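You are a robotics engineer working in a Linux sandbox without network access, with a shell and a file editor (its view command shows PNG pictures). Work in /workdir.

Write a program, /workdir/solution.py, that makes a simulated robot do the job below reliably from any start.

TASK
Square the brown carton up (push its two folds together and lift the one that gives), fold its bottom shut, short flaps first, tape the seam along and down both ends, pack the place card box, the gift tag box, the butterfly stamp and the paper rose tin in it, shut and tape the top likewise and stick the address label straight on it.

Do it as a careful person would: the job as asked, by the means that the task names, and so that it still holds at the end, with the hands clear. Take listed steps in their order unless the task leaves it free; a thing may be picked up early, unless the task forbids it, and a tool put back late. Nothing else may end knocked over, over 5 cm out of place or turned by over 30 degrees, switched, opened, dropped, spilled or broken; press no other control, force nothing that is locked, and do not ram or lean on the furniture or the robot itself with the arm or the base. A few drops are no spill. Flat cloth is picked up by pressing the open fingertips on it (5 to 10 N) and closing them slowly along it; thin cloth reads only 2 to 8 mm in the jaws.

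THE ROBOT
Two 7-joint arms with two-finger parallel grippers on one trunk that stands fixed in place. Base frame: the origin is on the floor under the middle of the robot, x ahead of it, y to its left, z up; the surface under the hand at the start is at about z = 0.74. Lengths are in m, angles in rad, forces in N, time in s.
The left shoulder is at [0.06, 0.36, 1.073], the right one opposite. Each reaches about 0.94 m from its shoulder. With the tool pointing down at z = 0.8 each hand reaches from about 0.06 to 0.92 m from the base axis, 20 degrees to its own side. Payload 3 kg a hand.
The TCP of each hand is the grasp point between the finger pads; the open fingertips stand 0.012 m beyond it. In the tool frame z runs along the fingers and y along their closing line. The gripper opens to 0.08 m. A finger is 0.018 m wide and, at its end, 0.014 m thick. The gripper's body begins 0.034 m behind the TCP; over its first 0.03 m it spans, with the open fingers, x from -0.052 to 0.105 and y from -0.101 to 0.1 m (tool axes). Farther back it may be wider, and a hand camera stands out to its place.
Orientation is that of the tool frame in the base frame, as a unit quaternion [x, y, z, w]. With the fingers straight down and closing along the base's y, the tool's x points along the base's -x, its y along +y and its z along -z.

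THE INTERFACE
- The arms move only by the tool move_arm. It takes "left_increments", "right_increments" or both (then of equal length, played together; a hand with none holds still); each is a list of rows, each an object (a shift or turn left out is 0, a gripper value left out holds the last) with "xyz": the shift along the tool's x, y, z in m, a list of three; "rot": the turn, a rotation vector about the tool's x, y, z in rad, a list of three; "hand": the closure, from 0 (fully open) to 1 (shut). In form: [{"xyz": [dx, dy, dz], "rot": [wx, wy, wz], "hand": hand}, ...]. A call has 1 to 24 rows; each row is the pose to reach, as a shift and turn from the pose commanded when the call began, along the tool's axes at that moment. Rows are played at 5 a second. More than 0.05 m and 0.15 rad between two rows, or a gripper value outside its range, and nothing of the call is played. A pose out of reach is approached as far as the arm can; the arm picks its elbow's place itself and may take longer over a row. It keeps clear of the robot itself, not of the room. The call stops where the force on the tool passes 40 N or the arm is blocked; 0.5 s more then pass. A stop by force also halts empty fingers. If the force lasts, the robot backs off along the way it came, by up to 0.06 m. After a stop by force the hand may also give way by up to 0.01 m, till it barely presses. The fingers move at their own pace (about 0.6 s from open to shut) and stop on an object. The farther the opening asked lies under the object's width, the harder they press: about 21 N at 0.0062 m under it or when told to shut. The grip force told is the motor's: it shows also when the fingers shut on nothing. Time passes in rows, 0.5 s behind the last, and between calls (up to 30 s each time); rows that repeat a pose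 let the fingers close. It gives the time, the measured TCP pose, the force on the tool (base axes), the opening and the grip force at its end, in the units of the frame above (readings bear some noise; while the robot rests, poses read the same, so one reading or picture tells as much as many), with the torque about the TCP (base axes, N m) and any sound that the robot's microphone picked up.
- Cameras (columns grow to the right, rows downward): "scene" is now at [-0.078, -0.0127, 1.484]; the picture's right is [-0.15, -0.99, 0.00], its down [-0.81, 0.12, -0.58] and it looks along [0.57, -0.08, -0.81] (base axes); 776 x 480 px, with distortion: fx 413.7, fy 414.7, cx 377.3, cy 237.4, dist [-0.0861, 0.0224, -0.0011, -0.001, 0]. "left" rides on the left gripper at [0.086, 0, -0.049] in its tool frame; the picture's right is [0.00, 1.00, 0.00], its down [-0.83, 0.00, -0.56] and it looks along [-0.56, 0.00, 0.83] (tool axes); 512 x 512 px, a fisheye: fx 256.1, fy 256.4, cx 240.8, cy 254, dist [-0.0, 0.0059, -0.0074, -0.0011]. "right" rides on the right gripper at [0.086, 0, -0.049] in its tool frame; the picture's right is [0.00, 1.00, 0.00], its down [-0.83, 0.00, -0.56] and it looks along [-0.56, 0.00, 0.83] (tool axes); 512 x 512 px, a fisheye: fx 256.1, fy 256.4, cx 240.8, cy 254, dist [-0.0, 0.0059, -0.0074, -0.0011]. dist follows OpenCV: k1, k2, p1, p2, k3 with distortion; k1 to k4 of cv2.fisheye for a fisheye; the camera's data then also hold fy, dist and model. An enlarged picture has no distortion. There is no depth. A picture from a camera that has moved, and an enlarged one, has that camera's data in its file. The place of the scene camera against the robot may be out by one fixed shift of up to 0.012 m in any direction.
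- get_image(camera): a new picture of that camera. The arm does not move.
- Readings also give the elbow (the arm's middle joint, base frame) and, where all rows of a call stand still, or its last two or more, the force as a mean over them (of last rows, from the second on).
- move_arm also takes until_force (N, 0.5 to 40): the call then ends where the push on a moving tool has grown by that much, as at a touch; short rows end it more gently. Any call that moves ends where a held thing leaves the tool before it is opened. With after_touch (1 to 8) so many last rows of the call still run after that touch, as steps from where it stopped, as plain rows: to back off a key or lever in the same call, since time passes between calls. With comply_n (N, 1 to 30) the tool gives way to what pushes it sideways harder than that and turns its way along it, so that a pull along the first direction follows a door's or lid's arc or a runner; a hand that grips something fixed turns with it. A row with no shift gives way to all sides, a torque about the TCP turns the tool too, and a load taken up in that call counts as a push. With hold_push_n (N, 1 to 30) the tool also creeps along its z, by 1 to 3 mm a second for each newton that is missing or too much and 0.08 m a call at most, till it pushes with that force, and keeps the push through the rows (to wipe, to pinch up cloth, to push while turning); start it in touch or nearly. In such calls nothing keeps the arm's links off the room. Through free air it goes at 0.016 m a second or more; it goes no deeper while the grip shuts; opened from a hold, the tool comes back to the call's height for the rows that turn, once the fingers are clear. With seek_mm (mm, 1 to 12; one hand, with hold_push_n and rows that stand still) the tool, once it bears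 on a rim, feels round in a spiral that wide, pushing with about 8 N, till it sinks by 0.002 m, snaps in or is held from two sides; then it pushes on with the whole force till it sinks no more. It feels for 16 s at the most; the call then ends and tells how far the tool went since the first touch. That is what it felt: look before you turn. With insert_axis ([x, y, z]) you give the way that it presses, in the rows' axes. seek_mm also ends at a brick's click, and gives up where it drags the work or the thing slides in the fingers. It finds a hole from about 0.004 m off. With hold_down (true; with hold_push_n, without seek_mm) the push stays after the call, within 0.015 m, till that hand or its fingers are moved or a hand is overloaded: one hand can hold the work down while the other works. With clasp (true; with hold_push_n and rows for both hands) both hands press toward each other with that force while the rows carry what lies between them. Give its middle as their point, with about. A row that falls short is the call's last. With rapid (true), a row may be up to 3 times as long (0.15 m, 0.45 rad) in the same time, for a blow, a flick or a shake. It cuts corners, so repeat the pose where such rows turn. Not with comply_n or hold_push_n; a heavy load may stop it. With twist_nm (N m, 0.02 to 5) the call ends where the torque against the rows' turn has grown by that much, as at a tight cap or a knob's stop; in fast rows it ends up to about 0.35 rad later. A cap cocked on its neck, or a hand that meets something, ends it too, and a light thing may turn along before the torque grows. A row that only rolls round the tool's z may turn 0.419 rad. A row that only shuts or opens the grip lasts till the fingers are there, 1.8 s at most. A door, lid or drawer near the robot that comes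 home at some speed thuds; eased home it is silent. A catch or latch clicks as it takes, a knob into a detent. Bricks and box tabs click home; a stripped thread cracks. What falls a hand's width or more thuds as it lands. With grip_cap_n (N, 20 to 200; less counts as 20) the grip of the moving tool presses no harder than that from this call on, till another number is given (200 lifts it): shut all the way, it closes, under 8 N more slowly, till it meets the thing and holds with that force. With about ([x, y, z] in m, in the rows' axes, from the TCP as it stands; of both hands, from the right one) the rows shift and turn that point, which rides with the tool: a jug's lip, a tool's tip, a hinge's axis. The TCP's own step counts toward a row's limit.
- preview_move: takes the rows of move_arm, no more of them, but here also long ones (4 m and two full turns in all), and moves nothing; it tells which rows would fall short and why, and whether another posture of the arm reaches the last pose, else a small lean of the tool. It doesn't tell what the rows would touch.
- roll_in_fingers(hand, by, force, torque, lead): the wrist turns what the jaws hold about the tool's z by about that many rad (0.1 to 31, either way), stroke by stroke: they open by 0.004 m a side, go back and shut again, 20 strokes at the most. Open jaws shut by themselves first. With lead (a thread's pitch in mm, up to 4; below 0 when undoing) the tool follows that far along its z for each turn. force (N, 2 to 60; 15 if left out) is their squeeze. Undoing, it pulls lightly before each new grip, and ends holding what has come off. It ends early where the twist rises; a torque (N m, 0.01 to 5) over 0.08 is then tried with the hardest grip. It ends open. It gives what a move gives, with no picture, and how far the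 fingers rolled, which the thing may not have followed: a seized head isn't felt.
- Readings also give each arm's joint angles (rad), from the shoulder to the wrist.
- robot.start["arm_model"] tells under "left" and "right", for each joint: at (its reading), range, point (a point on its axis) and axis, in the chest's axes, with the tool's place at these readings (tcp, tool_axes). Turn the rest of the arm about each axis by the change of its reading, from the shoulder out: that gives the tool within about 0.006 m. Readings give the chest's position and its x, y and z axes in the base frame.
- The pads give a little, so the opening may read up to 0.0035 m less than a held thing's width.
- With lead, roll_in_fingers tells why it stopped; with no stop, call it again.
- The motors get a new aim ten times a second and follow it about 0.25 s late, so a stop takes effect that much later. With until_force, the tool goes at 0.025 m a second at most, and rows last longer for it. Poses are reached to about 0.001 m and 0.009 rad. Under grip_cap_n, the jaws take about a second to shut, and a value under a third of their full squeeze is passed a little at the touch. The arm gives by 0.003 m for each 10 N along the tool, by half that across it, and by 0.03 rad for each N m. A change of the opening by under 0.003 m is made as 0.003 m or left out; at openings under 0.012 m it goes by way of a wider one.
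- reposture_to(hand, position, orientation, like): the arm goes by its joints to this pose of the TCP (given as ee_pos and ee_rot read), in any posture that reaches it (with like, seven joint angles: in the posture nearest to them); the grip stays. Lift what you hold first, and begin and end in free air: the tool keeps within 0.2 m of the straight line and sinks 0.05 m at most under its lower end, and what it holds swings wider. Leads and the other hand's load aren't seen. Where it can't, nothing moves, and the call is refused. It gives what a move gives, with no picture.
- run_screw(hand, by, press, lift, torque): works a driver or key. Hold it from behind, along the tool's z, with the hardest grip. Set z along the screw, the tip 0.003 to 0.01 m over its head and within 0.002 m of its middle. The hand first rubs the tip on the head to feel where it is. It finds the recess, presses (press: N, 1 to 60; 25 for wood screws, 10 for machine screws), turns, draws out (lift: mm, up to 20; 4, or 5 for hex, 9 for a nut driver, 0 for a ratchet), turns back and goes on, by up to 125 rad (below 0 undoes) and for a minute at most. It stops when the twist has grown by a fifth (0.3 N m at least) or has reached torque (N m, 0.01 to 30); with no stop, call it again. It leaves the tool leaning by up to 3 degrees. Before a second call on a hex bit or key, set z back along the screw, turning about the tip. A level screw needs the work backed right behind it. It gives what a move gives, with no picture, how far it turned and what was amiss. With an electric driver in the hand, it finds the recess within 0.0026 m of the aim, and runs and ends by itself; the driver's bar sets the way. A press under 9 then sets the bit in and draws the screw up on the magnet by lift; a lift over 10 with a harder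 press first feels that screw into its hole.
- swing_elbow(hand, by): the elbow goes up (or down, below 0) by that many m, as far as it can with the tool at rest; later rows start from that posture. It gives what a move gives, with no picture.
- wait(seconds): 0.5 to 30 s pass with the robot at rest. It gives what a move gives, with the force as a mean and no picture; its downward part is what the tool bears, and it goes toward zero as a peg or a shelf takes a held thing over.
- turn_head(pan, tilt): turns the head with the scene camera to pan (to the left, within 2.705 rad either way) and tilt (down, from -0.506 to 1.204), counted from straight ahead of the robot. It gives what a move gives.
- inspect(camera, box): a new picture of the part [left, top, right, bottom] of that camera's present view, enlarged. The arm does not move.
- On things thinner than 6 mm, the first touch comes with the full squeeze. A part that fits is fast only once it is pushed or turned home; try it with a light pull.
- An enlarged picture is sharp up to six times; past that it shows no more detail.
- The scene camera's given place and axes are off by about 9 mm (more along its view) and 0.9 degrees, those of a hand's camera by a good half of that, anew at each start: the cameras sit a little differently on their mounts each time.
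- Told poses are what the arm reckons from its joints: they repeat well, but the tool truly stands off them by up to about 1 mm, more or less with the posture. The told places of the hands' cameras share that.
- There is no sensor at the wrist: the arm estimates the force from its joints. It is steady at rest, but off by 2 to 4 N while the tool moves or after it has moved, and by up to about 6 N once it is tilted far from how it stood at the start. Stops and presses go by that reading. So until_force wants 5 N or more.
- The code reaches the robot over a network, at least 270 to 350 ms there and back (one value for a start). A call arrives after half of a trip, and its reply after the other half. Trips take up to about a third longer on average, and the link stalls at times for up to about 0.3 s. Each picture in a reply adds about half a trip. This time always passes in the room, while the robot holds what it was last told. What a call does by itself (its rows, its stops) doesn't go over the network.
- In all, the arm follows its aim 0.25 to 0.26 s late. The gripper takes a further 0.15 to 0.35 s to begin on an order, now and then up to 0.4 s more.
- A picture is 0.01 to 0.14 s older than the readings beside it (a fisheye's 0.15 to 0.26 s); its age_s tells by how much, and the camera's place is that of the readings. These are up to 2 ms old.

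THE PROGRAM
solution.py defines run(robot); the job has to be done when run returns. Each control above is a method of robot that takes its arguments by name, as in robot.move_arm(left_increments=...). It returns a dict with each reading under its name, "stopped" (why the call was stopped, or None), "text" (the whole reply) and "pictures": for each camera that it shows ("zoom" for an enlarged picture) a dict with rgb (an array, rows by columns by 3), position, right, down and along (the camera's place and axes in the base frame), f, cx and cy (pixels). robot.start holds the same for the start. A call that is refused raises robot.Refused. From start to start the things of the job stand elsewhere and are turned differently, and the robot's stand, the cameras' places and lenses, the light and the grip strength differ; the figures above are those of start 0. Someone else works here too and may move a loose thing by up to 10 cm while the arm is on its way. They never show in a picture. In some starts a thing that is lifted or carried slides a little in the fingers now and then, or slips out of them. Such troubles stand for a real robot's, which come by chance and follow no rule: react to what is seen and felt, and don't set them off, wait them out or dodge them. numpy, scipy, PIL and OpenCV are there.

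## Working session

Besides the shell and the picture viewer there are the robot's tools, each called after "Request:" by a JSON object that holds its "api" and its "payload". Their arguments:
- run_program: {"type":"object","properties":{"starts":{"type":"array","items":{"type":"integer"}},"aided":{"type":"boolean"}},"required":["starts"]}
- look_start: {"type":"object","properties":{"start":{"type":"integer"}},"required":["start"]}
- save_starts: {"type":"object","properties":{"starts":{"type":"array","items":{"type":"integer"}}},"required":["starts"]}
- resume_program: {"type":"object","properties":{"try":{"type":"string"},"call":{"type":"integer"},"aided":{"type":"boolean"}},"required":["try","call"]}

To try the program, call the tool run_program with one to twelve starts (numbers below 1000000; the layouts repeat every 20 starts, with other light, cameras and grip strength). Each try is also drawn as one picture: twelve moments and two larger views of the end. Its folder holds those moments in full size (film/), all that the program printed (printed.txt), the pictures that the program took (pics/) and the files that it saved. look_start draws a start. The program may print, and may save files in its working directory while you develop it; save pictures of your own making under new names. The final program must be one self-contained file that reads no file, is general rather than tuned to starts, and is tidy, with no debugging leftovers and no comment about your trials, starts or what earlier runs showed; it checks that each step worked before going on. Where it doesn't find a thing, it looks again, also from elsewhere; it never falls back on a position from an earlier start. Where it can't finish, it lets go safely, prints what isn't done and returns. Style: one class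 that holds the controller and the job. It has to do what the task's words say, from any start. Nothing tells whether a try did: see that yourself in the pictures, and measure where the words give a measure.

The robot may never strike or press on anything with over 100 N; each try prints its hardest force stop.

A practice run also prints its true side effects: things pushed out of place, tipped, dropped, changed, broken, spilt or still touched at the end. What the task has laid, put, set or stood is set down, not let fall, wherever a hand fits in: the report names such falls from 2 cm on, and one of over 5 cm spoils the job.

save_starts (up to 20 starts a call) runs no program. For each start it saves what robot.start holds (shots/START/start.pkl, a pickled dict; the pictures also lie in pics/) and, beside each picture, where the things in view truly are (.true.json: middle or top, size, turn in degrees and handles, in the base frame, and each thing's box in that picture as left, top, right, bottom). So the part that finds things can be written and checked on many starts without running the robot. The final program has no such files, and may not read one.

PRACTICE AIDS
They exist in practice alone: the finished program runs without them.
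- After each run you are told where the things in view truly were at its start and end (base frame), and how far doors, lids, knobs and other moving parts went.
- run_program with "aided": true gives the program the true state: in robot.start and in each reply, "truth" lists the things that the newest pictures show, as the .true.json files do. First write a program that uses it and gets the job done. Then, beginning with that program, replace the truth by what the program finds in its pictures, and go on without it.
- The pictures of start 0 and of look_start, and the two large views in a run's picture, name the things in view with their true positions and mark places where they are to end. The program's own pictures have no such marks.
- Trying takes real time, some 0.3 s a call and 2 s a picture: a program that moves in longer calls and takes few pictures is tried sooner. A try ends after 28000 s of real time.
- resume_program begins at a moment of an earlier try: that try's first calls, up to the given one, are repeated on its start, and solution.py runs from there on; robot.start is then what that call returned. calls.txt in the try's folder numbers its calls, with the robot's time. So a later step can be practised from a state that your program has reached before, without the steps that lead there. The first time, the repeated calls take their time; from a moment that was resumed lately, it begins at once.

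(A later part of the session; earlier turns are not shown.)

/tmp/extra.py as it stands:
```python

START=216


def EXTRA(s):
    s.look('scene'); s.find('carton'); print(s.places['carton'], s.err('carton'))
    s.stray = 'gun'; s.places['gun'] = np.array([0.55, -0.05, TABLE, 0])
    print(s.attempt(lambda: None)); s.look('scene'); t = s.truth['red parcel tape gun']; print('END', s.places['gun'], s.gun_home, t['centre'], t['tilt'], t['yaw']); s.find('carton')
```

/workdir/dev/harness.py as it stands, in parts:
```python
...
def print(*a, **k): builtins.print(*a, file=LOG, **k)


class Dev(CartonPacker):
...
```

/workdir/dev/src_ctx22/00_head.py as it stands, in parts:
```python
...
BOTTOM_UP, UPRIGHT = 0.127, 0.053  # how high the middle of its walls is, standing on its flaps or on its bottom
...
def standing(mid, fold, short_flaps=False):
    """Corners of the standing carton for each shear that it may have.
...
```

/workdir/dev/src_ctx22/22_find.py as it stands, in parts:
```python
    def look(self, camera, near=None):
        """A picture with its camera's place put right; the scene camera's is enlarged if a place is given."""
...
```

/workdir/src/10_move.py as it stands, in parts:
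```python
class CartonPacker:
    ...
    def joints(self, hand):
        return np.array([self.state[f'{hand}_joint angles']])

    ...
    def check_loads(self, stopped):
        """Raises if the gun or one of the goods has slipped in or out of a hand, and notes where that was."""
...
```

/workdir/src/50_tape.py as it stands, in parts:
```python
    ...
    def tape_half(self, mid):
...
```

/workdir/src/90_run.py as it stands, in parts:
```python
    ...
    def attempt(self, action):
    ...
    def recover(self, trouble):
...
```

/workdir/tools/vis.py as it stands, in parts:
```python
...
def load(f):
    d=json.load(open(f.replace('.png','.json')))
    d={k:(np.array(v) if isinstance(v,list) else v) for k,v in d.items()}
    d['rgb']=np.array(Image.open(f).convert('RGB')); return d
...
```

```bash
cd /workdir; sed -n 62,175p src/10_move.py; grep -n "def find_stray" -A48 src/*.py | cut -d- -f3- | cut -c1-125
```

```text
        Returns False if until_force ended it or if, going roughly, a hand fell short."""
        hands = [hand for hand in SIDE if any(hand in step for step in steps)]
        rows = rows_through({hand: self.aim[hand] for hand in hands}, steps, pace)
        rows += rows[-1:] * dwell
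        closure = {} if gap is None else {'hand': 1 - gap / 0.08}
        for first in range(0, len(rows), 24):
            batch = rows[first:first + 24]
            stopped = self.call('move_arm', **self.increments(hands, batch, **closure), **options)['stopped'] or ''
            self.aim.update(batch[-1])
            short = [hand for hand in hands if not self.arrived(hand)]
            if stopped or short:
                self.aim.update({hand: self.pose(hand) for hand in SIDE if hand in hands or f'{hand} hand' in stopped})
            self.check_loads(stopped)
            if 'left the tool' in stopped:  # it was only brushed, not carried
                row = int(re.search(r'row (\d+)', stopped)[1])
                return self.move(*rows[first + row - 1:], pace=pace, gap=gap, roughly=roughly, **options)
            if 'until_force' in options if stopped else short and roughly:
                return False
            if stopped or short:
                self.jams += [(hand, self.outsets[hand]) for hand in short]
                raise RuntimeError(stopped or f'the {short[0]} hand fell short of its pose')
        return True

    def check_loads(self, stopped):
        """Raises if the gun or one of the goods has slipped in or out of a hand, and notes where that was."""
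        widths = {'gun': HANDLE, **{name: size[1] for name, size in GOODS.items()}}
        for hand, name in list(self.held.items()):
            gone = 'left the tool' in stopped and f'{hand} hand' in stopped
            if name == 'gun' and self.gap(hand) > HANDLE + 0.006:
                self.held[hand] = 'wedged gun'
                raise RuntimeError('the gun has slipped askew in the fingers')
            if name in widths and (gone or self.gap(hand) < widths[name] - 0.008):
                self.lose(hand, name)
                raise RuntimeError(f'the {name} slipped out of the {hand} hand')

    def lose(self, hand, name):
        del self.held[hand]
        self.stray, self.lowering = name, None
        self.places[name] = np.append(self.pose(hand)[0][:2], (TABLE, 0))

    def shift(self, hands, by, **options):
        return self.move(shifted({hand: self.aim[hand] for hand in hands}, by), **options)

    def grip(self, hand, gap, **options):
        self.move({hand: self.aim[hand]}, gap=gap, dwell=3, **options)

    def press(self, hand, direction, force, most):
        """Goes on along a direction until the hand is pushed back with that force or the work gives way.

        Tells how far it went."""
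        free, gone, given = self.force(hand), 0.0, 0.0
        while (missing := force - (free - self.force(hand)) @ direction) > 0 and given < 0.0025:
            if gone > most:
                raise RuntimeError(f'the {hand} hand found nothing to press on')
            stride = np.clip(missing / 2200, 0.0008, 0.003)
            self.shift([hand], stride * direction)
            gone, given = gone + stride, given + stride * (missing < force / 2)
        return gone

    def repose(self, hand, pose, like):
        """Goes through free air by the joints, into the posture nearest to the given one. Tells whether it can."""
        try:
            reply = self.robot.reposture_to(hand=hand, position=pose[0].tolist(),
                                            orientation=pose[1].as_quat().tolist(), like=list(like))
        except self.robot.Refused:
            return False
        self.state.update(reply)
        self.aim[hand] = self.pose(hand)
        self.check_loads(reply['stopped'] or '')
        if reply['stopped']:
            raise RuntimeError(reply['stopped'])
        return True

    def repose_by_halves(self, hand, pose, like):
        """Goes into a posture by way of the one halfway there, unless the tool sinks or swings far for that."""
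        halfway, ends = (self.joints(hand) + like) / 2, np.array([self.aim[hand][0], pose[0]])
        _, _, (point,), attitude = self.chain(hand, halfway)
        return (point[2] > ends[:, 2].min() - 0.02 and np.linalg.norm(point - ends.mean(0)) < 0.25
                and self.repose(hand, (point, attitude[0]), halfway[0]) and self.repose(hand, pose, like))

    def chain(self, hand, joints):
        """For rows of joint angles: a point on each joint's axis, the axes, the TCP and the tool's attitude."""
        arm, spin, shift, points, axes = self.arms[hand], np.eye(3), np.array(self.state['chest position']), [], []
        for point, axis, angles in zip(arm['point'], arm['axis'], (joints - arm['at']).T):
            points.append(shift + spin @ point)
            axes.append(spin @ unit(axis))
            spin = spin @ Rotation.from_rotvec(np.outer(angles, unit(axis))).as_matrix()
            shift = points[-1] - spin @ point
        return points, axes, shift + spin @ arm['tcp'], Rotation.from_matrix(spin @ np.transpose(arm['tool_axes']))

    def toward(self, hand, joints, pose):
        """Brings rows of joint angles nearer to a pose by the least change, as the robot does.

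        Also tells what leeway each had: at the joints' limits, to keep the elbow up and out of view, to keep the
        arm off the wall on its right, and between the bulges of its forearm and its shoulder."""
        (points, axes, tcp, attitude), side = self.chain(hand, joints), SIDE[hand]
        miss = np.c_[pose[0] - tcp, (pose[1] * attitude.inv()).as_rotvec()]
        slopes = np.stack([np.hstack(np.broadcast_arrays(np.cross(axis, tcp - point), axis))
                           for point, axis in zip(points, axes)], 1)
        change = (slopes @ np.linalg.solve(slopes.swapaxes(1, 2) @ slopes + 1e-4 * np.eye(6), miss[..., None]))[..., 0]
        (low, high), elbow = np.transpose(self.arms[hand]['range']), points[3]
        forearm = points[5] + axes[4] * ((elbow - points[5]) * axes[4]).sum(1, keepdims=True)
        bulges = np.min([np.linalg.norm(points[5] - side * 0.09 * axes[5] - points[1] + out * axes[1], axis=1)
                         for out in (-0.075, 0.075)], axis=0)
        leeway = np.c_[joints - low, high - joints, 3 * (side * elbow[:, 1] - 0.15), 3 * (elbow[:, 2] - 1),
                       6 * (np.minimum(elbow[:, 1] - 0.015, forearm[:, 1]) - self.wall - 0.01), 6 * (bulges - 0.13),
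                       1 - 20 * np.linalg.norm(miss, axis=1)]
        return joints + change / np.maximum(np.abs(change).max(1, keepdims=True) / 0.5, 1), leeway

    def strain(self, hand, joints, pose, steps):
        """How near the arm comes to its limits on its way from a pose through the steps, for each posture to start in.

        Each limit that it reaches counts as 1; those that it passes count more, and so does a jam from that posture.
        As the arm may swing its elbow a little otherwise, the postures on either side count too."""
src/22_find.py:96:    def find_stray(self):
        """Finds what has slipped out of a hand and puts it right, so that it can be gripped again."""
        if self.stray == 'gun':
            self.right_gun(self.fallen_gun())
        elif self.shows_outside():
            self.lay_flat()
        elif self.room(UNDERFOOT, self.places[self.stray][None], ['open carton'])[0] < 0.01:
            del self.places[self.stray]  # it slipped over the carton and has dropped in
        else:
            raise RuntimeError(f'the {self.stray} is not to be seen')
        self.stray = None

    def calibrate_hand(self, hand, earlier):
        """Finds how a hand's camera sits on its mount from the open fingers' pads, which stay dark in two pictures."""
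        picture, (point, attitude) = self.look(hand), self.pose(hand)
        picture['rgb'] = np.maximum(picture['rgb'], earlier['rgb'])
        picture.update({axis: attitude.inv().apply(picture[axis]) for axis in AXES},
                       position=attitude.inv().apply(picture['position'] - point))
        place, score = self.fit(picture, LOOKS['finger pads'], np.zeros(4), (0.014, 0.011, 0.014, 0), 0.001)
        if score < 0.6:
            raise RuntimeError(f'the {hand} finger pads do not show')
        self.mounts[hand] = (self.mounts[hand][0] - place[:3], Rotation.identity())

    def calibrate_scene(self, names):
        """Shifts and turns the scene camera until it shows these things where the hands' cameras found them."""
        picture, true, shown = self.look('scene'), [], []
        for name in names:
            place, score = self.fit(picture, LOOKS[name], self.places[name], (0.04, 0.04, 0, 3), 0.005)
            if score >= SEARCH[name][1]:
                points = LOOKS[name][1][::4, :3] if name not in GOODS else [(0, 0, GOODS[name][2])] * 3
                true.append(spot(self.places[name], points))
                shown.append(self.project(picture, spot(place, points)))

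        def misses(mount):
            moved = {**picture, **{axis: Rotation.from_rotvec(mount[3:]).apply(picture[axis]) for axis in AXES},
                     'position': picture['position'] + mount[:3]}
            return np.append(self.project(moved, np.vstack(true)) - np.hstack(shown), mount / 0.012)

        mount = least_squares(misses, np.zeros(6), x_scale=0.01, loss='soft_l1').x
        self.mounts['scene'] = (mount[:3], Rotation.from_rotvec(mount[3:]))

    def sweep(self):
        """Finds all things in one picture of the scene, each where it belongs beside the flat carton."""
        picture, missing = self.look('scene'), []
        self.places['flat carton'] = np.array([0.5, 0.1, TABLE, 0])
        for name, beside, offset, reach in (
                ('flat carton', 'flat carton', (0, 0, 0), 0.3), ('gun', 'flat carton', (-0.05, -0.38, 0), 0.2),
                ('feeder', 'flat carton', (0, -0.56, 0), 0.22), ('board', 'flat carton', (0.07, 0.33, 0), 0.2),
                ('leaflet', 'flat carton', (0.24, -0.05, 0), 0.16), ('table edge', 'flat carton', (-0.17, 0, 0), 0.1),
```

```bash
cd /workdir; cat runs/135_start312/printed.txt | head; python3 - <<'E'
import pickle
st=pickle.load(open('runs/140_start312/state_1.pkl','rb'))
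d=st[0]
print({k:(v if k in('places','wall','gun_home','gun_left','held','opened') else '..') for k,v in d.items()}, st[1])
E
ls runs/136_start312; cat runs/136_start312/printed.txt | cut -c1-250 | head -40
```

```text
Trouble: stopped in row 5 (left hand): the force on the tool passed its limit at 40 N (the readings are from after the stop); the commanded pose is now the measured one.
Trouble: the right hand found nothing to press on.
Trouble in letting go: the gun slipped out of the right hand.
Trouble in letting go: stopped in row 7 (right hand): the arm was blocked; the commanded pose is now the measured one.
Trouble in letting go: stopped in row 4 (right hand): the arm was blocked; the commanded pose is now the measured one.
Not done: tape the bottom, turn the carton over, spread the top flaps, pack the place card box, pack the gift tag box, pack the butterfly stamp, pack the paper rose tin, fold the top shut, tape the top, stick the label on.
{'arms': '..', 'places': {'flat carton': array([0.48544584, 0.25082173, 0.74      , 6.38953625]), 'gun': array([ 0.38818315, -0.16379108,  0.74      ,  9.99689587]), 'feeder': array([  0.47794584,  -0.31636577,   0.74      , -14.49581431]), 'board': array([  0.60168242,   0.55898045,   0.74      , -80.87860547]), 'leaflet': array([ 0.68658091,  0.08281388,  0.74      , -4.19280671]), 'table edge': array([0.27684599, 0.13111556, 0.74      , 0.06415934]), 'place card box': array([0.54870072, 0.50288035, 0.746     , 9.33118687]), 'gift tag box': array([ 0.53153871,  0.59554783,  0.746     , 10.62342376]), 'butterfly stamp': array([ 0.67833967,  0.52375346,  0.746     , 14.81351774]), 'paper rose tin': array([0.66413367, 0.61658483, 0.746     , 0.        ]), 'label': array([  0.47794584,  -0.31636577,   0.74      , -14.49581431])},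 'whites': '..', 'mounts': '..', 'opened': False, 'shapes': '..', 'outsets': '..', 'jams': '..', 'held': {}, 'stray': '..', 'scene': '..', 'wall': np.float64(-0.7276157698401946), 'gun_home': array([ 0.38818315, -0.16379108,  0.74      ,  9.99689587]), 'gun_left': array([ 0.38818315, -0.16379108,  0.74      ,  9.99689587]), 'lowering': '..', 'last': '..', 'scores': '..'} 20
calls.txt
film
film.png
pics
printed.txt
solution.py
stopped None
left [0.556 0.272 0.933] [ 0.776  0.594 -0.167  0.128] [-0.2  7.4 13. ] [ 0.19 -0.2   0.09] 0.06 [-1.377  1.239  1.541  2.251 -0.935  1.131 -1.124]
right [ 0.468 -0.068  0.98 ] [ 0.714  0.208 -0.281 -0.607] [ -4.5 -17.3   6.6] [-0.15 -0.12 -0.05] 0.033 [-0.981  1.363  1.372  2.129  0.08   1.159 -3.246]
brown carton [0.624, 0.22, 0.866] 78.0 90 None
brown carton back wall [0.476, 0.259, 0.866] None None None
red parcel tape gun [0.493, 0.048, 0.889] 75.0 90 [[0.474, -0.027, 0.944]]
```

```bash
cd /workdir; cat > dev/x47.py <<'E'

def EXTRA(s):
    s.held = {'left': 'flaps', 'right': 'gun'}
    s.places['carton'] = np.array([0.55, 0.2395, 0.74, -15.0]); s.places['site'] = s.places['carton'].copy()
    s.shapes = standing(BOTTOM_UP, 42) + standing(BOTTOM_UP, 90); s.opened = True
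    Dev.calls = 292
    try:
        s.check_loads('')
    except RuntimeError as e:
        print(s.recover(e))
    s.look('scene'); print('gun', s.truth['red parcel tape gun'], s.stray)
    print(s.attempt(lambda: s.tape_half(BOTTOM_UP)))
    s.look('scene'); print('gun', s.truth['red parcel tape gun'], s.gun_home)
E
python3 tools/build.py 1 1 -r 140_start312 -s 1 -x dev/x47.py -v ground_gun
```

```text
resume 140_start312 call 20
```

Request:
{"api": "resume_program", "payload": {"try": "135_start312", "call": 292, "aided": true}}

```text
start 312: the program ran to its end; ended at 984 s after 110 calls; force stops 0; side effects: none; picture: runs/141_start312/film.png
truly, at the start (base frame, m): brown carton middle [0.487, 0.25, 0.742], turned -83.0 degrees; place card box middle [0.551, 0.504, 0.762], turned 99.0 degrees; brown carton inside top [0.443, 0.245, 0.818], turned -83.0 degrees; gift tag box middle [0.534, 0.597, 0.76], turned 99.0 degrees; butterfly stamp middle [0.681, 0.524, 0.759], turned 104.0 degrees; paper rose tin middle [0.667, 0.617, 0.762], turned 99.0 degrees; address label middle [0.476, -0.317, 0.815], turned -105.0 degrees; brown carton back bottom flap middle [0.416, 0.091, 0.751], turned to 0.0 degrees (shut 90.0, open 0.0); order board middle [0.605, 0.56, 0.743], turned 99.0 degrees; brown carton back wall middle [0.505, 0.101, 0.751], turned to 178.0 degrees (shut 90.0, open 0.0); red parcel tape gun middle [0.477, -0.132, 0.769], turned 10.0 degrees; brown carton left wall middle [0.483, 0.285, 0.748], turned to 2.0 degrees (shut 90.0, open 0.0); brown carton left bottom flap middle [0.399, 0.275, 0.748], turned to 0.0 degrees (shut 90.0, open 0.0); brown carton back top flap middle [0.593, 0.111, 0.751], turned to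 0.0 degrees (shut 90.0, open 0.0); brown carton left top flap middle [0.568, 0.295, 0.748], turned to 0.0 degrees (shut 90.0, open 0.0); brown carton front bottom flap middle [0.399, 0.24, 0.742], turned to 0.0 degrees (shut 90.0, open 0.0)
truly, at the end (base frame, m): brown carton middle [0.633, 0.269, 0.866], turned 86.0 degrees; place card box middle [0.551, 0.504, 0.762], turned 99.0 degrees; brown carton inside top [0.556, 0.274, 0.911], turned 86.0 degrees; gift tag box middle [0.534, 0.597, 0.76], turned 99.0 degrees; butterfly stamp middle [0.681, 0.524, 0.759], turned 104.0 degrees; paper rose tin middle [0.667, 0.617, 0.762], turned 99.0 degrees; address label middle [0.476, -0.317, 0.815], turned -105.0 degrees; brown carton right bottom flap middle [0.56, 0.351, 0.912], turned to 92.1 degrees (shut 90.0, open 0.0); brown carton front bottom flap middle [0.595, 0.271, 0.917], turned to 90.3 degrees (shut 90.0, open 0.0); brown carton right wall middle [0.564, 0.389, 0.866], turned to 87.4 degrees (shut 90.0, open 0.0); brown carton back bottom flap middle [0.518, 0.283, 0.917], turned to 90.3 degrees (shut 90.0, open 0.0); brown carton left bottom flap middle [0.553, 0.204, 0.913], turned to 90.0 degrees (shut 90.0, open 0.0); brown carton back wall middle [0.48, 0.286, 0.866], turned to 92.6 degrees (shut 90.0, open 0.0); brown carton right top flap middle [0.564, 0.389, 0.782], turned to 0.0 degrees (shut 90.0, open 0.0); brown carton left wall middle [0.548, 0.166, 0.866], turned to 87.4 degrees (shut 90.0, open 0.0); label feeder middle [0.502, -0.323, 0.777], turned -105.0 degrees
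truly, parts that move: brown carton back bottom flap turns from 90 (shut) to 0 (open) degrees: 0 at the start, 0 to 90.3 on the way, 90.3 at the end; brown carton back wall turns from 90 (shut) to 0 (open) degrees: 178 at the start, 92.6 to 178 on the way, 92.6 at the end; brown carton left wall turns from 90 (shut) to 0 (open) degrees: 2 at the start, 2 to 87.5 on the way, 87.4 at the end; brown carton left bottom flap turns from 90 (shut) to 0 (open) degrees: 0 at the start, 0 to 90.2 on the way, 90 at the end; brown carton back top flap turns from 90 (shut) to 0 (open) degrees: 0 at the start, 0 to 0.5 on the way, 0.5 at the end; brown carton left top flap turns from 90 (shut) to 0 (open) degrees: 0 at the start, 0 to 1.1 on the way, 1.1 at the end; brown carton front bottom flap turns from 90 (shut) to 0 (open) degrees: 0 at the start, 0 to 90.3 on the way, 90.3 at the end; brown carton right bottom flap turns from 90 (shut) to 0 (open) degrees: 92.2 at the start, 92.1 to 92.2 on the way, 92.1 at the end
```

```bash
cd /workdir; cat runs/141_start312/log.txt | cut -c1-330
```

```text
TROUBLE at call 292 t 686 ['check_loads:383']
TROUBLE left [0.556 0.273 0.933] [-0.2  7.4 13. ] [-1.38  1.24  1.54  2.25 -0.94  1.13 -1.12]
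TROUBLE right [ 0.468 -0.069  0.98 ] [ -4.5 -17.3   6.6] [-0.98  1.36  1.37  2.13  0.08  1.16 -3.25]
Trouble: the gun has slipped askew in the fingers.
  #294 ground_gun:1442 r[-2.3  1.5 -5. ] 0.032  
  #295 STOP stopped in row 5 (right hand): the force on the tool changed by as much as was asked; the commanded pose now lies on the ['let_go', 'ground_gun', 'shift', 'move']
  #295 ground_gun:1443 r[-1.1 -0.8 -5.2] 0.030  
  #296 ground_gun:1445 r[-1.  -0.1 -2.4] 0.080  
  #297 ground_gun:1446 r[-0.9  1.3 -1.5] 0.080  
True
gun {'name': 'red parcel tape gun', 'centre': [0.548, 0.002, 0.871], 'size': [0.307, 0.125, 0.058], 'yaw': 92.0, 'tilt': 90, 'foot_top_z': [0.735, 1.007], 'handles': [[0.55, -0.086, 0.908]]} gun
  #306 STRAIN sight right 9.00 -> 1.91 (best 2.05) [-0.9  1.3  1.9  2.  -1.1  1.7 -3.4]
  #310 STRAIN sight right 3.80 -> 3.45 (best 2.99) [-0.9  1.1  1.8  2.  -1.   1.6 -3.6]
  #314 STRAIN sight right 9.00 -> 2.33 (best 1.44) [ 0.8  0.  -0.4  2.  -0.   1.1  1.8]
  #318 STRAIN sight right 9.00 -> 3.68 (best 3.10) [-0.9  1.   1.8  2.  -1.   1.6 -3.6]
  #328 STRAIN sight right 3.65 -> 2.78 (best 3.16) [-0.9  1.1  1.8  2.  -1.   1.6 -3.6]
TROUBLE at call 330 t 786 ['find_stray:719', 'right_gun:1468', 'retrieve_gun:1498']
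TROUBLE left [0.6   0.399 1.08 ] [-0.2  0.2  0. ] [-1.58  0.56  1.7   2.04 -0.59  1.24  0.35]
TROUBLE right [ 0.549 -0.124  0.854] [ 0.7 -2.8  1.1] [-0.84  1.24  1.4   2.14 -1.37  1.26 -3.52]
Trouble: the fallen gun could not be gripped.
  #339 STRAIN sight right 9.00 -> 2.00 (best 1.91) [-0.9  1.2  1.9  2.  -1.1  1.7 -3.4]
  #343 STRAIN sight right 3.74 -> 3.21 (best 2.90) [-0.9  1.1  1.8  2.  -1.   1.6 -3.6]
  #347 STRAIN sight right 9.00 -> 5.01 (best 1.42) [ 0.5 -0.  -0.1  2.   0.   1.1  1.8]
  #351 STRAIN sight right 9.00 -> 3.35 (best 2.81) [-0.9  1.   1.8  2.  -1.   1.6 -3.6]
  #361 STRAIN sight right 3.37 -> 3.11 (best 3.20) [-0.9  1.1  1.8  2.  -1.   1.6 -3.6]
TROUBLE at call 363 t 876 ['find_stray:719', 'right_gun:1468', 'retrieve_gun:1498']
TROUBLE left [0.6  0.4  1.08] [-1.7  0.6  0.3] [-1.59  0.56  1.7   2.05 -0.59  1.23  0.35]
TROUBLE right [ 0.545 -0.124  0.854] [-0.3 -0.6  0.7] [-0.85  1.26  1.42  2.15 -1.39  1.28 -3.53]
Trouble: the fallen gun could not be gripped.
  #372 STRAIN sight right 9.00 -> 3.50 (best 1.87) [-0.9  1.2  1.9  2.  -1.1  1.7 -3.4]
  #375 STRAIN sight right 2.30 -> 2.30 (best 2.30) [-0.9  1.2  1.9  2.  -1.1  1.7 -3.4]
  #379 STRAIN sight right 9.00 -> 1.43 (best 1.42) [ 1.3 -0.  -0.8  2.1 -0.   1.1  1.8]
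  #381 MOVED upturned gun [  7.5   1.6 -13.1] err upturn 4.4 12.4 -0.9 ['right_gun', 'retrieve_gun', 'grasp', 'sight']
  #383 STRAIN sight right 9.00 -> 3.00 (best 2.62) [-0.9  1.   1.8  2.  -1.   1.6 -3.6]
  #393 STRAIN sight right 3.53 -> 3.37 (best 3.27) [-0.8  1.4  2.   2.  -1.2  1.8 -3.5]
TROUBLE at call 395 t 966 ['find_stray:719', 'right_gun:1468', 'retrieve_gun:1498']
TROUBLE left [0.6   0.399 1.079] [-0.8  0.7  0.3] [-1.59  0.55  1.7   2.05 -0.58  1.23  0.35]
TROUBLE right [ 0.543 -0.124  0.854] [ 1.1 -1.2 -0.5] [-0.87  1.44  1.49  2.14 -1.49  1.44 -3.49]
Trouble: the fallen gun could not be gripped.
False
gun {'name': 'red parcel tape gun', 'centre': [0.542, 0.0, 0.786], 'size': [0.307, 0.125, 0.058], 'yaw': 91.0, 'tilt': 90, 'foot_top_z': [0.706, 0.865], 'handles': [[0.543, -0.091, 0.758]]} [ 0.388 -0.164  0.74   9.997]
PEAK MB 139 cpu 39
```

View /workdir/runs/141_start312/film.png

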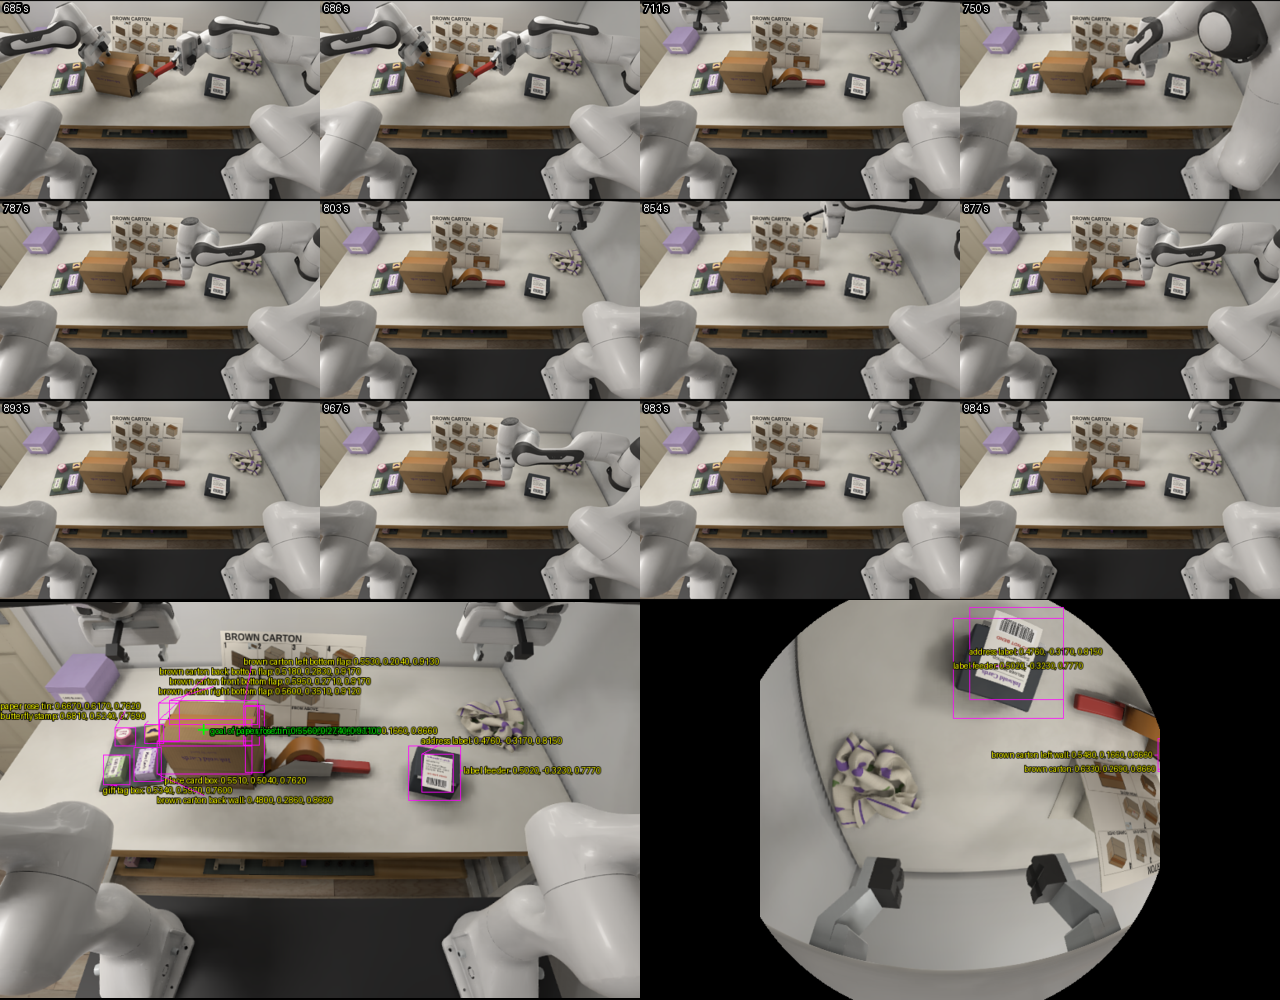

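```bash
cd /workdir; sed -n 1,32p src/50_tape.py; sed -n 175,260p src/10_move.py; grep -n "def at_butt" -A14 src/30_poses.py; grep -n "def hanging" -A10 src/30_poses.py; sed -n 1,45p runs/141_start312/calls.txt | awk '{printf "%s:%s ", $1,$4}'
```

```text
    # ------------------------------------------------------------------ the tape

    def sight(self, name, step, height, gap, onward, slack=1):
        """Hovers over a step onto a thing. Tells whether the hand's camera shows the thing where it was.

        With more slack, less of it has to show and it may be farther off."""
        (hand,), place = step, self.places[name]
        self.hover(place, step, height, gap, onward)
        if self.see(name, self.look(hand), shown=1 / slack):
            return apart(self.places[name], place) < 0.012 * slack
        self.rest()
        self.find(name)
        return False

    def grasp(self, name, step, width, onward=(), spare=0.022, tolerance=0.008):
        """Takes a step onto a thing and grips it. Gives up if the thing is elsewhere than it was."""
        (hand,), opening, before = step, width + spare, backed(step, 0.04)
        if not self.sight(name, step, 0.09, opening, onward):
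            return False
        place = self.places[name]
        self.play(place, before)
        if (self.play(place, step, pace=0.005, until_force=14)
                and self.see(name, self.look(hand), shown=0.7) and apart(self.places[name], place) < tolerance):
            self.places[name] = place
            self.grip(hand, 0)
            if abs(self.gap(hand) - width) < 0.006:
                return True
            self.grip(hand, opening)
        self.play(place, before, pace=0.01)
        return False

    def grippable(self, name, grasp, opening, carton):
        As the arm may swing its elbow a little otherwise, the postures on either side count too."""
        jammed = sum(np.abs(joints - outset).max(1) < 0.5 for other, outset in self.jams if other == hand)
        least, joints = np.inf, np.vstack([joints + swing * np.eye(7)[2] for swing in (-0.2, 0, 0.2)])
        for row in rows_through({hand: pose}, steps):
            joints, leeway = self.toward(hand, self.toward(hand, joints, row[hand])[0], row[hand])
            least = np.minimum(least, leeway)
        strain = (np.exp(-np.maximum(least, 0) / LEEWAY) - np.minimum(least, 0) / LEEWAY).sum(1)
        return np.average(np.minimum(strain, 12).reshape(3, -1), axis=0, weights=(1, 4, 1)) + 2 * jammed

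    def prepare(self, hand, pose, steps, most=np.inf):
        """Goes to a pose in another posture if the arm has too little leeway to take the steps from there as it is.

        No joint turns by more than most for that."""
        self.outsets[hand] = self.joints(hand)
        as_it_is = self.strain(hand, self.joints(hand), self.aim[hand], [{hand: pose}, *steps])[0]
        if as_it_is < 0.2:
            return
        low, high = np.clip(np.transpose(self.arms[hand]['range']), self.joints(hand) - most, self.joints(hand) + most)
        postures = np.random.default_rng(0).uniform(low, high, (400, 7))
        for _ in range(25):
            postures, leeway = self.toward(hand, np.clip(postures, low, high), pose)
        postures = postures[(leeway.min(1) > 0) & (leeway[:, -1] > 0.9)]
        if not len(postures):
            return
        strain = self.strain(hand, postures, pose, [{hand: pose}, *steps])
        strain += 0.02 * np.abs(postures - self.joints(hand)).sum(1) + (postures[:, 1] < -0.6)  # shoulder turned over
        better = []
        while strain.min() < as_it_is - 0.05:
            better.append(postures[strain.argmin()])
            strain[np.abs(postures - better[-1]).max(1) < 0.5] = np.inf
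        if (any(self.repose(hand, pose, posture) for posture in better)
                or as_it_is > 2.5 and any(self.repose_by_halves(hand, pose, posture) for posture in better)):
            self.outsets[hand] = self.joints(hand)

    def carry(self, hand, *steps):
        """Takes a load through the steps, if need be with the elbow swung or from higher up in another posture."""
        self.prepare(hand, self.aim[hand], steps, most=0.8)
        if self.strain(hand, self.joints(hand), self.aim[hand], steps)[0] > 2.5:
            self.rise([hand], 1.15)
            self.prepare(hand, overhead(steps[0], 1.15)[hand], steps)
        self.move(steps[0], *steps)

    def rise(self, hands, height=1.05):
        low = {hand: self.aim[hand] for hand in hands if self.aim[hand][0][2] < height - 0.005}
        if low and not self.move(overhead(low, height), roughly=True):
            if min(self.aim[hand][0][2] for hand in low) < height - 0.06:
                raise RuntimeError('a hand cannot be raised')

    def rest(self, hands=tuple(SIDE)):
        """Takes the hands that hold at most the label up and aside, out of the scene camera's view of the work."""
        hands = [hand for hand in hands if self.held.get(hand) in (None, 'label')]
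        if not hands:
            return
        homes = {hand: (np.array([0.6, 0.4 * SIDE[hand], 1.08]), DOWN) for hand in hands}
        raised = overhead({hand: self.aim[hand] for hand in hands}, 1.08)
        parted = {hand: (point + SIDE[hand] * np.clip(0.25 - SIDE[hand] * point[1], 0, 0.1) * Y, attitude)
                  for hand, (point, attitude) in raised.items()}
        self.move(raised, raised, parted, roughly=True)
        for hand in hands:
            if self.aim[hand][0][2] < 1.0:
                self.move(overhead({hand: self.aim[hand]}, 1.08), roughly=True)
            far = np.abs(self.joints(hand) - AT_REST).max() > 0.6
            if far and not self.repose(hand, homes[hand], AT_REST):
                self.move({hand: (homes[hand][0], self.aim[hand][1])}, roughly=True)
                if not self.repose(hand, homes[hand], AT_REST):
                    self.repose_by_halves(hand, homes[hand], AT_REST)
        self.move(homes)

101:    def at_butt(facing, angle=0):
102-        """The right hand on the butt of a gun raised about its nose, the camera toward that (1) or away (-1)."""
103-        lean = np.interp(angle, (0, 40), (0 if facing > 0 else -18, HANG))
104-        return {'right': (NOSE + turn(Y, angle).apply(BUTT - NOSE), turn(Y, -lean) * frame(-Z, facing * X))}
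105-
106-    @staticmethod
107-    def hanging(facing, lean):
108-        """The right hand high over the gun's place, the gun hanging from it by its butt."""
109-        return {'right': (BUTT + (0.1, 0, 0.36), turn(Y, -lean) * frame(-Z, facing * X))}
110-
111-    @staticmethod
112-    def at_goods(name):
113-        """The left hand across a thing, pitched so that its camera stays above the carton's wall."""
114-        pitch, along, _, _ = STOWAGE[name]
115-        return {'left': (np.array([along, 0, GOODS[name][2] - 0.003]), turn(Y, -pitch) * frame(-Z, X))}
107:    def hanging(facing, lean):
108-        """The right hand high over the gun's place, the gun hanging from it by its butt."""
109-        return {'right': (BUTT + (0.1, 0, 0.36), turn(Y, -lean) * frame(-Z, facing * X))}
110-
111-    @staticmethod
112-    def at_goods(name):
113-        """The left hand across a thing, pitched so that its camera stays above the carton's wall."""
114-        pitch, along, _, _ = STOWAGE[name]
115-        return {'left': (np.array([along, 0, GOODS[name][2] - 0.003]), turn(Y, -pitch) * frame(-Z, X))}
116-
117-    @staticmethod
1:turn_head 2:move_arm 3:reposture_to 4:reposture_to 5:move_arm 6:get_image 7:get_image 8:get_image 9:move_arm 10:get_image 11:get_image 12:get_image 13:get_image 14:move_arm 15:get_image 16:move_arm 17:reposture_to 18:move_arm 19:get_image 20:get_image 21:reposture_to 22:reposture_to 23:move_arm 24:inspect 25:move_arm 26:move_arm 27:move_arm 28:move_arm 29:move_arm 30:reposture_to 31:reposture_to 32:move_arm 33:inspect 34:reposture_to 35:reposture_to 36:move_arm 37:inspect 38:move_arm 39:move_arm 40:move_arm 41:move_arm 42:move_arm 43:move_arm 44:move_arm 45:move_arm 
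```

```bash
cd /workdir; python3 - <<'E'
import pickle,numpy as np
np.set_printoptions(precision=3,suppress=True,linewidth=200)
J=pickle.load(open('runs/141_start312/joints.pkl','rb'))[0]
for j in J:
    if 300<=j['n']<=332:
        a=j['after']['right']
        print(j['n'],j['control'][:6],j['stack'][-4:],a[1],np.round(a[0],1),a[4].round(0),(j['stopped'] or '')[:50], j['k'].get('ok',''))
E
ls runs/141_start312/pics | head -40 | tr '\n' ' '; grep -n "def see" -A22 src/2*.py | cut -d- -f3- | cut -c1-125
```

```text
300 repost ['recover', 'recover', 'let_go', 'rest'] [ 0.556 -0.238  1.081] [-1.1  1.3  1.5  1.8  0.1  1.7 -3.2] [-1.  0. -0.]  True
301 repost ['recover', 'recover', 'let_go', 'rest'] [ 0.6  -0.4   1.08] [-1.6  0.6  1.7  2.  -0.6  1.2  0.4] [1. 0. 0.]  True
302 move_a ['recover', 'let_go', 'rest', 'move'] [ 0.6  -0.4   1.08] [-1.6  0.6  1.7  2.  -0.6  1.2  0.4] [ 0. -0.  0.]  
306 repost ['hover', 'prepare', 'prepare', '<genexpr>'] [ 0.539 -0.131  1.084] [-0.9  1.3  1.9  2.  -1.1  1.7 -3.4] [ 1. -3. -0.]  True
307 move_a ['grasp', 'sight', 'hover', 'move'] [ 0.538 -0.132  0.854] [-0.9  1.4  1.5  2.2 -1.5  1.4 -3.4] [-0. -1.  2.]  
309 move_a ['sight', 'hover', 'rise', 'move'] [ 0.539 -0.132  1.084] [-0.9  1.3  1.9  2.  -1.1  1.7 -3.4] [ 1. -1.  0.]  
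310 repost ['hover', 'prepare', 'prepare', '<genexpr>'] [ 0.548 -0.124  1.084] [-0.9  1.1  1.8  2.  -1.   1.6 -3.6] [ 1. -2.  0.]  True
311 move_a ['grasp', 'sight', 'hover', 'move'] [ 0.549 -0.126  0.854] [-0.8  1.2  1.4  2.1 -1.4  1.2 -3.5] [ 1. -1.  1.]  
313 move_a ['sight', 'hover', 'rise', 'move'] [ 0.548 -0.126  1.084] [-0.9  1.   1.8  2.  -1.   1.6 -3.6] [ 0. -2. -2.]  
314 repost ['hover', 'prepare', 'prepare', '<genexpr>'] [ 0.557 -0.124  1.083] [ 0.8  0.  -0.4  2.  -0.   1.1  1.8] [ 2. -1. -0.]  True
315 move_a ['grasp', 'sight', 'hover', 'move'] [ 0.559 -0.124  0.855] [ 0.7  0.4 -0.3  2.2  0.2  0.6  1.7] [ 0. -1.  1.]  
317 move_a ['sight', 'hover', 'rise', 'move'] [ 0.557 -0.125  1.084] [ 0.8 -0.  -0.3  2.  -0.   1.1  1.8] [ 1. -1. -1.]  
318 repost ['hover', 'prepare', 'prepare', '<genexpr>'] [ 0.556 -0.124  1.084] [-0.9  1.   1.8  2.  -1.   1.6 -3.6] [ 1.  0. -1.]  True
319 move_a ['grasp', 'sight', 'hover', 'move'] [ 0.555 -0.124  0.853] [-0.8  1.2  1.4  2.1 -1.3  1.2 -3.5] [ 1. -0.  1.]  
321 move_a ['retrieve_gun', 'grasp', 'play', 'move'] [ 0.547 -0.124  0.804] [-0.8  1.2  1.3  2.1 -1.4  1.2 -3.5] [ 2. -0.  1.]  
322 move_a ['retrieve_gun', 'grasp', 'play', 'move'] [ 0.548 -0.124  0.764] [-0.7  1.3  1.2  2.1 -1.5  1.1 -3.5] [ 1. -3.  1.]  
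324 move_a ['retrieve_gun', 'grasp', 'grip', 'move'] [ 0.548 -0.124  0.764] [-0.7  1.3  1.2  2.1 -1.5  1.1 -3.5] [ 1. -2.  1.]  
325 move_a ['retrieve_gun', 'grasp', 'grip', 'move'] [ 0.548 -0.124  0.764] [-0.7  1.3  1.2  2.1 -1.5  1.1 -3.5] [ 1. -2.  1.]  
326 move_a ['retrieve_gun', 'grasp', 'play', 'move'] [ 0.548 -0.124  0.804] [-0.8  1.2  1.3  2.1 -1.4  1.2 -3.5] [ 1. -1. -1.]  
327 move_a ['sight', 'hover', 'rise', 'move'] [ 0.548 -0.125  1.084] [-0.9  1.   1.8  2.  -1.   1.6 -3.6] [ 0. -1. -1.]  
328 repost ['hover', 'prepare', 'prepare', '<genexpr>'] [ 0.549 -0.125  1.083] [-0.9  1.1  1.8  2.  -1.   1.6 -3.6] [ 3. -0. -0.]  True
329 move_a ['grasp', 'sight', 'hover', 'move'] [ 0.549 -0.124  0.854] [-0.8  1.2  1.4  2.1 -1.4  1.3 -3.5] [ 1. -3.  1.]  
332 move_a ['recover', 'let_go', 'shift', 'move'] [ 0.549 -0.124  0.854] [-0.8  1.2  1.4  2.1 -1.4  1.3 -3.5] [ 1. -3.  1.]  
341_scene.json 341_scene.png 351_scene.json 351_scene.png 352_scene.json 352_scene.png 353_zoom.json 353_zoom.png 356_right.json 356_right.png 360_right.json 360_right.png 365_right.json 365_right.png 369_right.json 369_right.png 372_right.json 372_right.png 379_right.json 379_right.png 380_scene.json 380_scene.png 386_scene.json 386_scene.png 387_zoom.json 387_zoom.png 390_right.json 390_right.png 394_right.json 394_right.png 398_right.json 398_right.png 403_right.json 403_right.png 406_right.json 406_right.png 413_right.json 413_right.png 414_scene.json 414_scene.png src/22_find.py:34:    def see(self, name, picture, reach=0.12, shown=1.0):
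        """Finds a thing near where it was, else within reach of there. Tells whether it shows.

        shown is the share of it that is expected to be in view."""
        turned, least = SEARCH[name]
        looks = [self.silhouette(picture, shape) for shape in self.shapes] if name == 'carton' else [LOOKS[name]]

        def near(place):
            return max((self.fit(picture, look, place, (0.015, 0.015, 0, min(turned, 8)), 0.005) for look in looks),
                       key=lambda fitted: fitted[1])

        place, score = near(self.places[name])
        if score < 0.65 or apart(place, self.places[name]) > 0.014:
            look = looks[len(looks) // 2]
            step = 0.005 + 0.045 * np.hypot(look[1][:, 0], look[1][:, 1]).max()
            other, better = near(self.fit(picture, look, self.places[name], (reach, reach, 0, turned), step)[0])
            if better > score + 0.03:
                place, score = other, better
        if score >= least * shown:
            self.places[name] = place
        return score >= least * shown

    def view(self, hand, name):
```

```bash
cd /workdir; python3 tools/mont.py /tmp/m.png 3 0.8 runs/141_start312/pics/{353_zoom,356_right,360_right,365_right,369_right,372_right}.png; grep -n "BUTT\b\|^NOSE\|DROOP\|^HANDLE\|HANG\b" src/00_head.py; grep -n "upturned gun" src/*.py | cut -c1-170; grep -n "def fallen_gun" -A26 src/22_find.py | cut -d- -f2- | cut -c1-125
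```

```text
25:DROOP = 0.005  # how much lower the handle of an upturned gun is, midway in its rocking on the hub
195:    'upturned gun': ('red', leaning(handle(0.06), 2.7, (0, 0, 0.029), (0, 0, 0.029 - DROOP)),
252:HANDLE = 0.022
253:HANG = 40  # how far from plumb the pads' friction holds a gun that hangs by its butt
254:ROLLER, NOSE, BUTT = np.array([(0.2357, -0.0314, 0.029), (0.247, 0, 0), (-0.045, 0, 0.029)])
src/00_head.py:25:DROOP = 0.005  # how much lower the handle of an upturned gun is, midway in its rocking on the hub
src/00_head.py:195:    'upturned gun': ('red', leaning(handle(0.06), 2.7, (0, 0, 0.029), (0, 0, 0.029 - DROOP)),
src/00_head.py:222:SEARCH = {'flat carton': (40, 0.3), 'carton': (30, 0.38), 'gun': (35, 0.45), 'upturned gun': (35, 0.35),
src/00_head.py:280:DRAGGED = {'gun': (GUN_FOOT, (0.12, 0, 0.058)), 'upturned gun': (GUN_FOOT[:, :3] * (1, -1, 1), (0.12, 0, 0.058)),
85:    def fallen_gun(self):
        """Finds the fallen gun and topples it if it stands on its roll. Tells which way up it lies."""
        for _ in range(4):
            name, _ = self.lie(self.look('scene'), 0.3, 0.012)
            if self.room(self.beads(LOOKS[name][1]), self.find(name)[None], ['table edge'])[0] < -0.15:
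                raise RuntimeError('the gun has fallen off the table')
            if name != 'tipped gun':
                return name
            self.topple_gun()
        raise RuntimeError('the gun does not lie flat')

    def find_stray(self):
        """Finds what has slipped out of a hand and puts it right, so that it can be gripped again."""
        if self.stray == 'gun':
            self.right_gun(self.fallen_gun())
        elif self.shows_outside():
            self.lay_flat()
        elif self.room(UNDERFOOT, self.places[self.stray][None], ['open carton'])[0] < 0.01:
            del self.places[self.stray]  # it slipped over the carton and has dropped in
        else:
            raise RuntimeError(f'the {self.stray} is not to be seen')
        self.stray = None

    def calibrate_hand(self, hand, earlier):
        """Finds how a hand's camera sits on its mount from the open fingers' pads, which stay dark in two pictures."""
        picture, (point, attitude) = self.look(hand), self.pose(hand)
        picture['rgb'] = np.maximum(picture['rgb'], earlier['rgb'])
```

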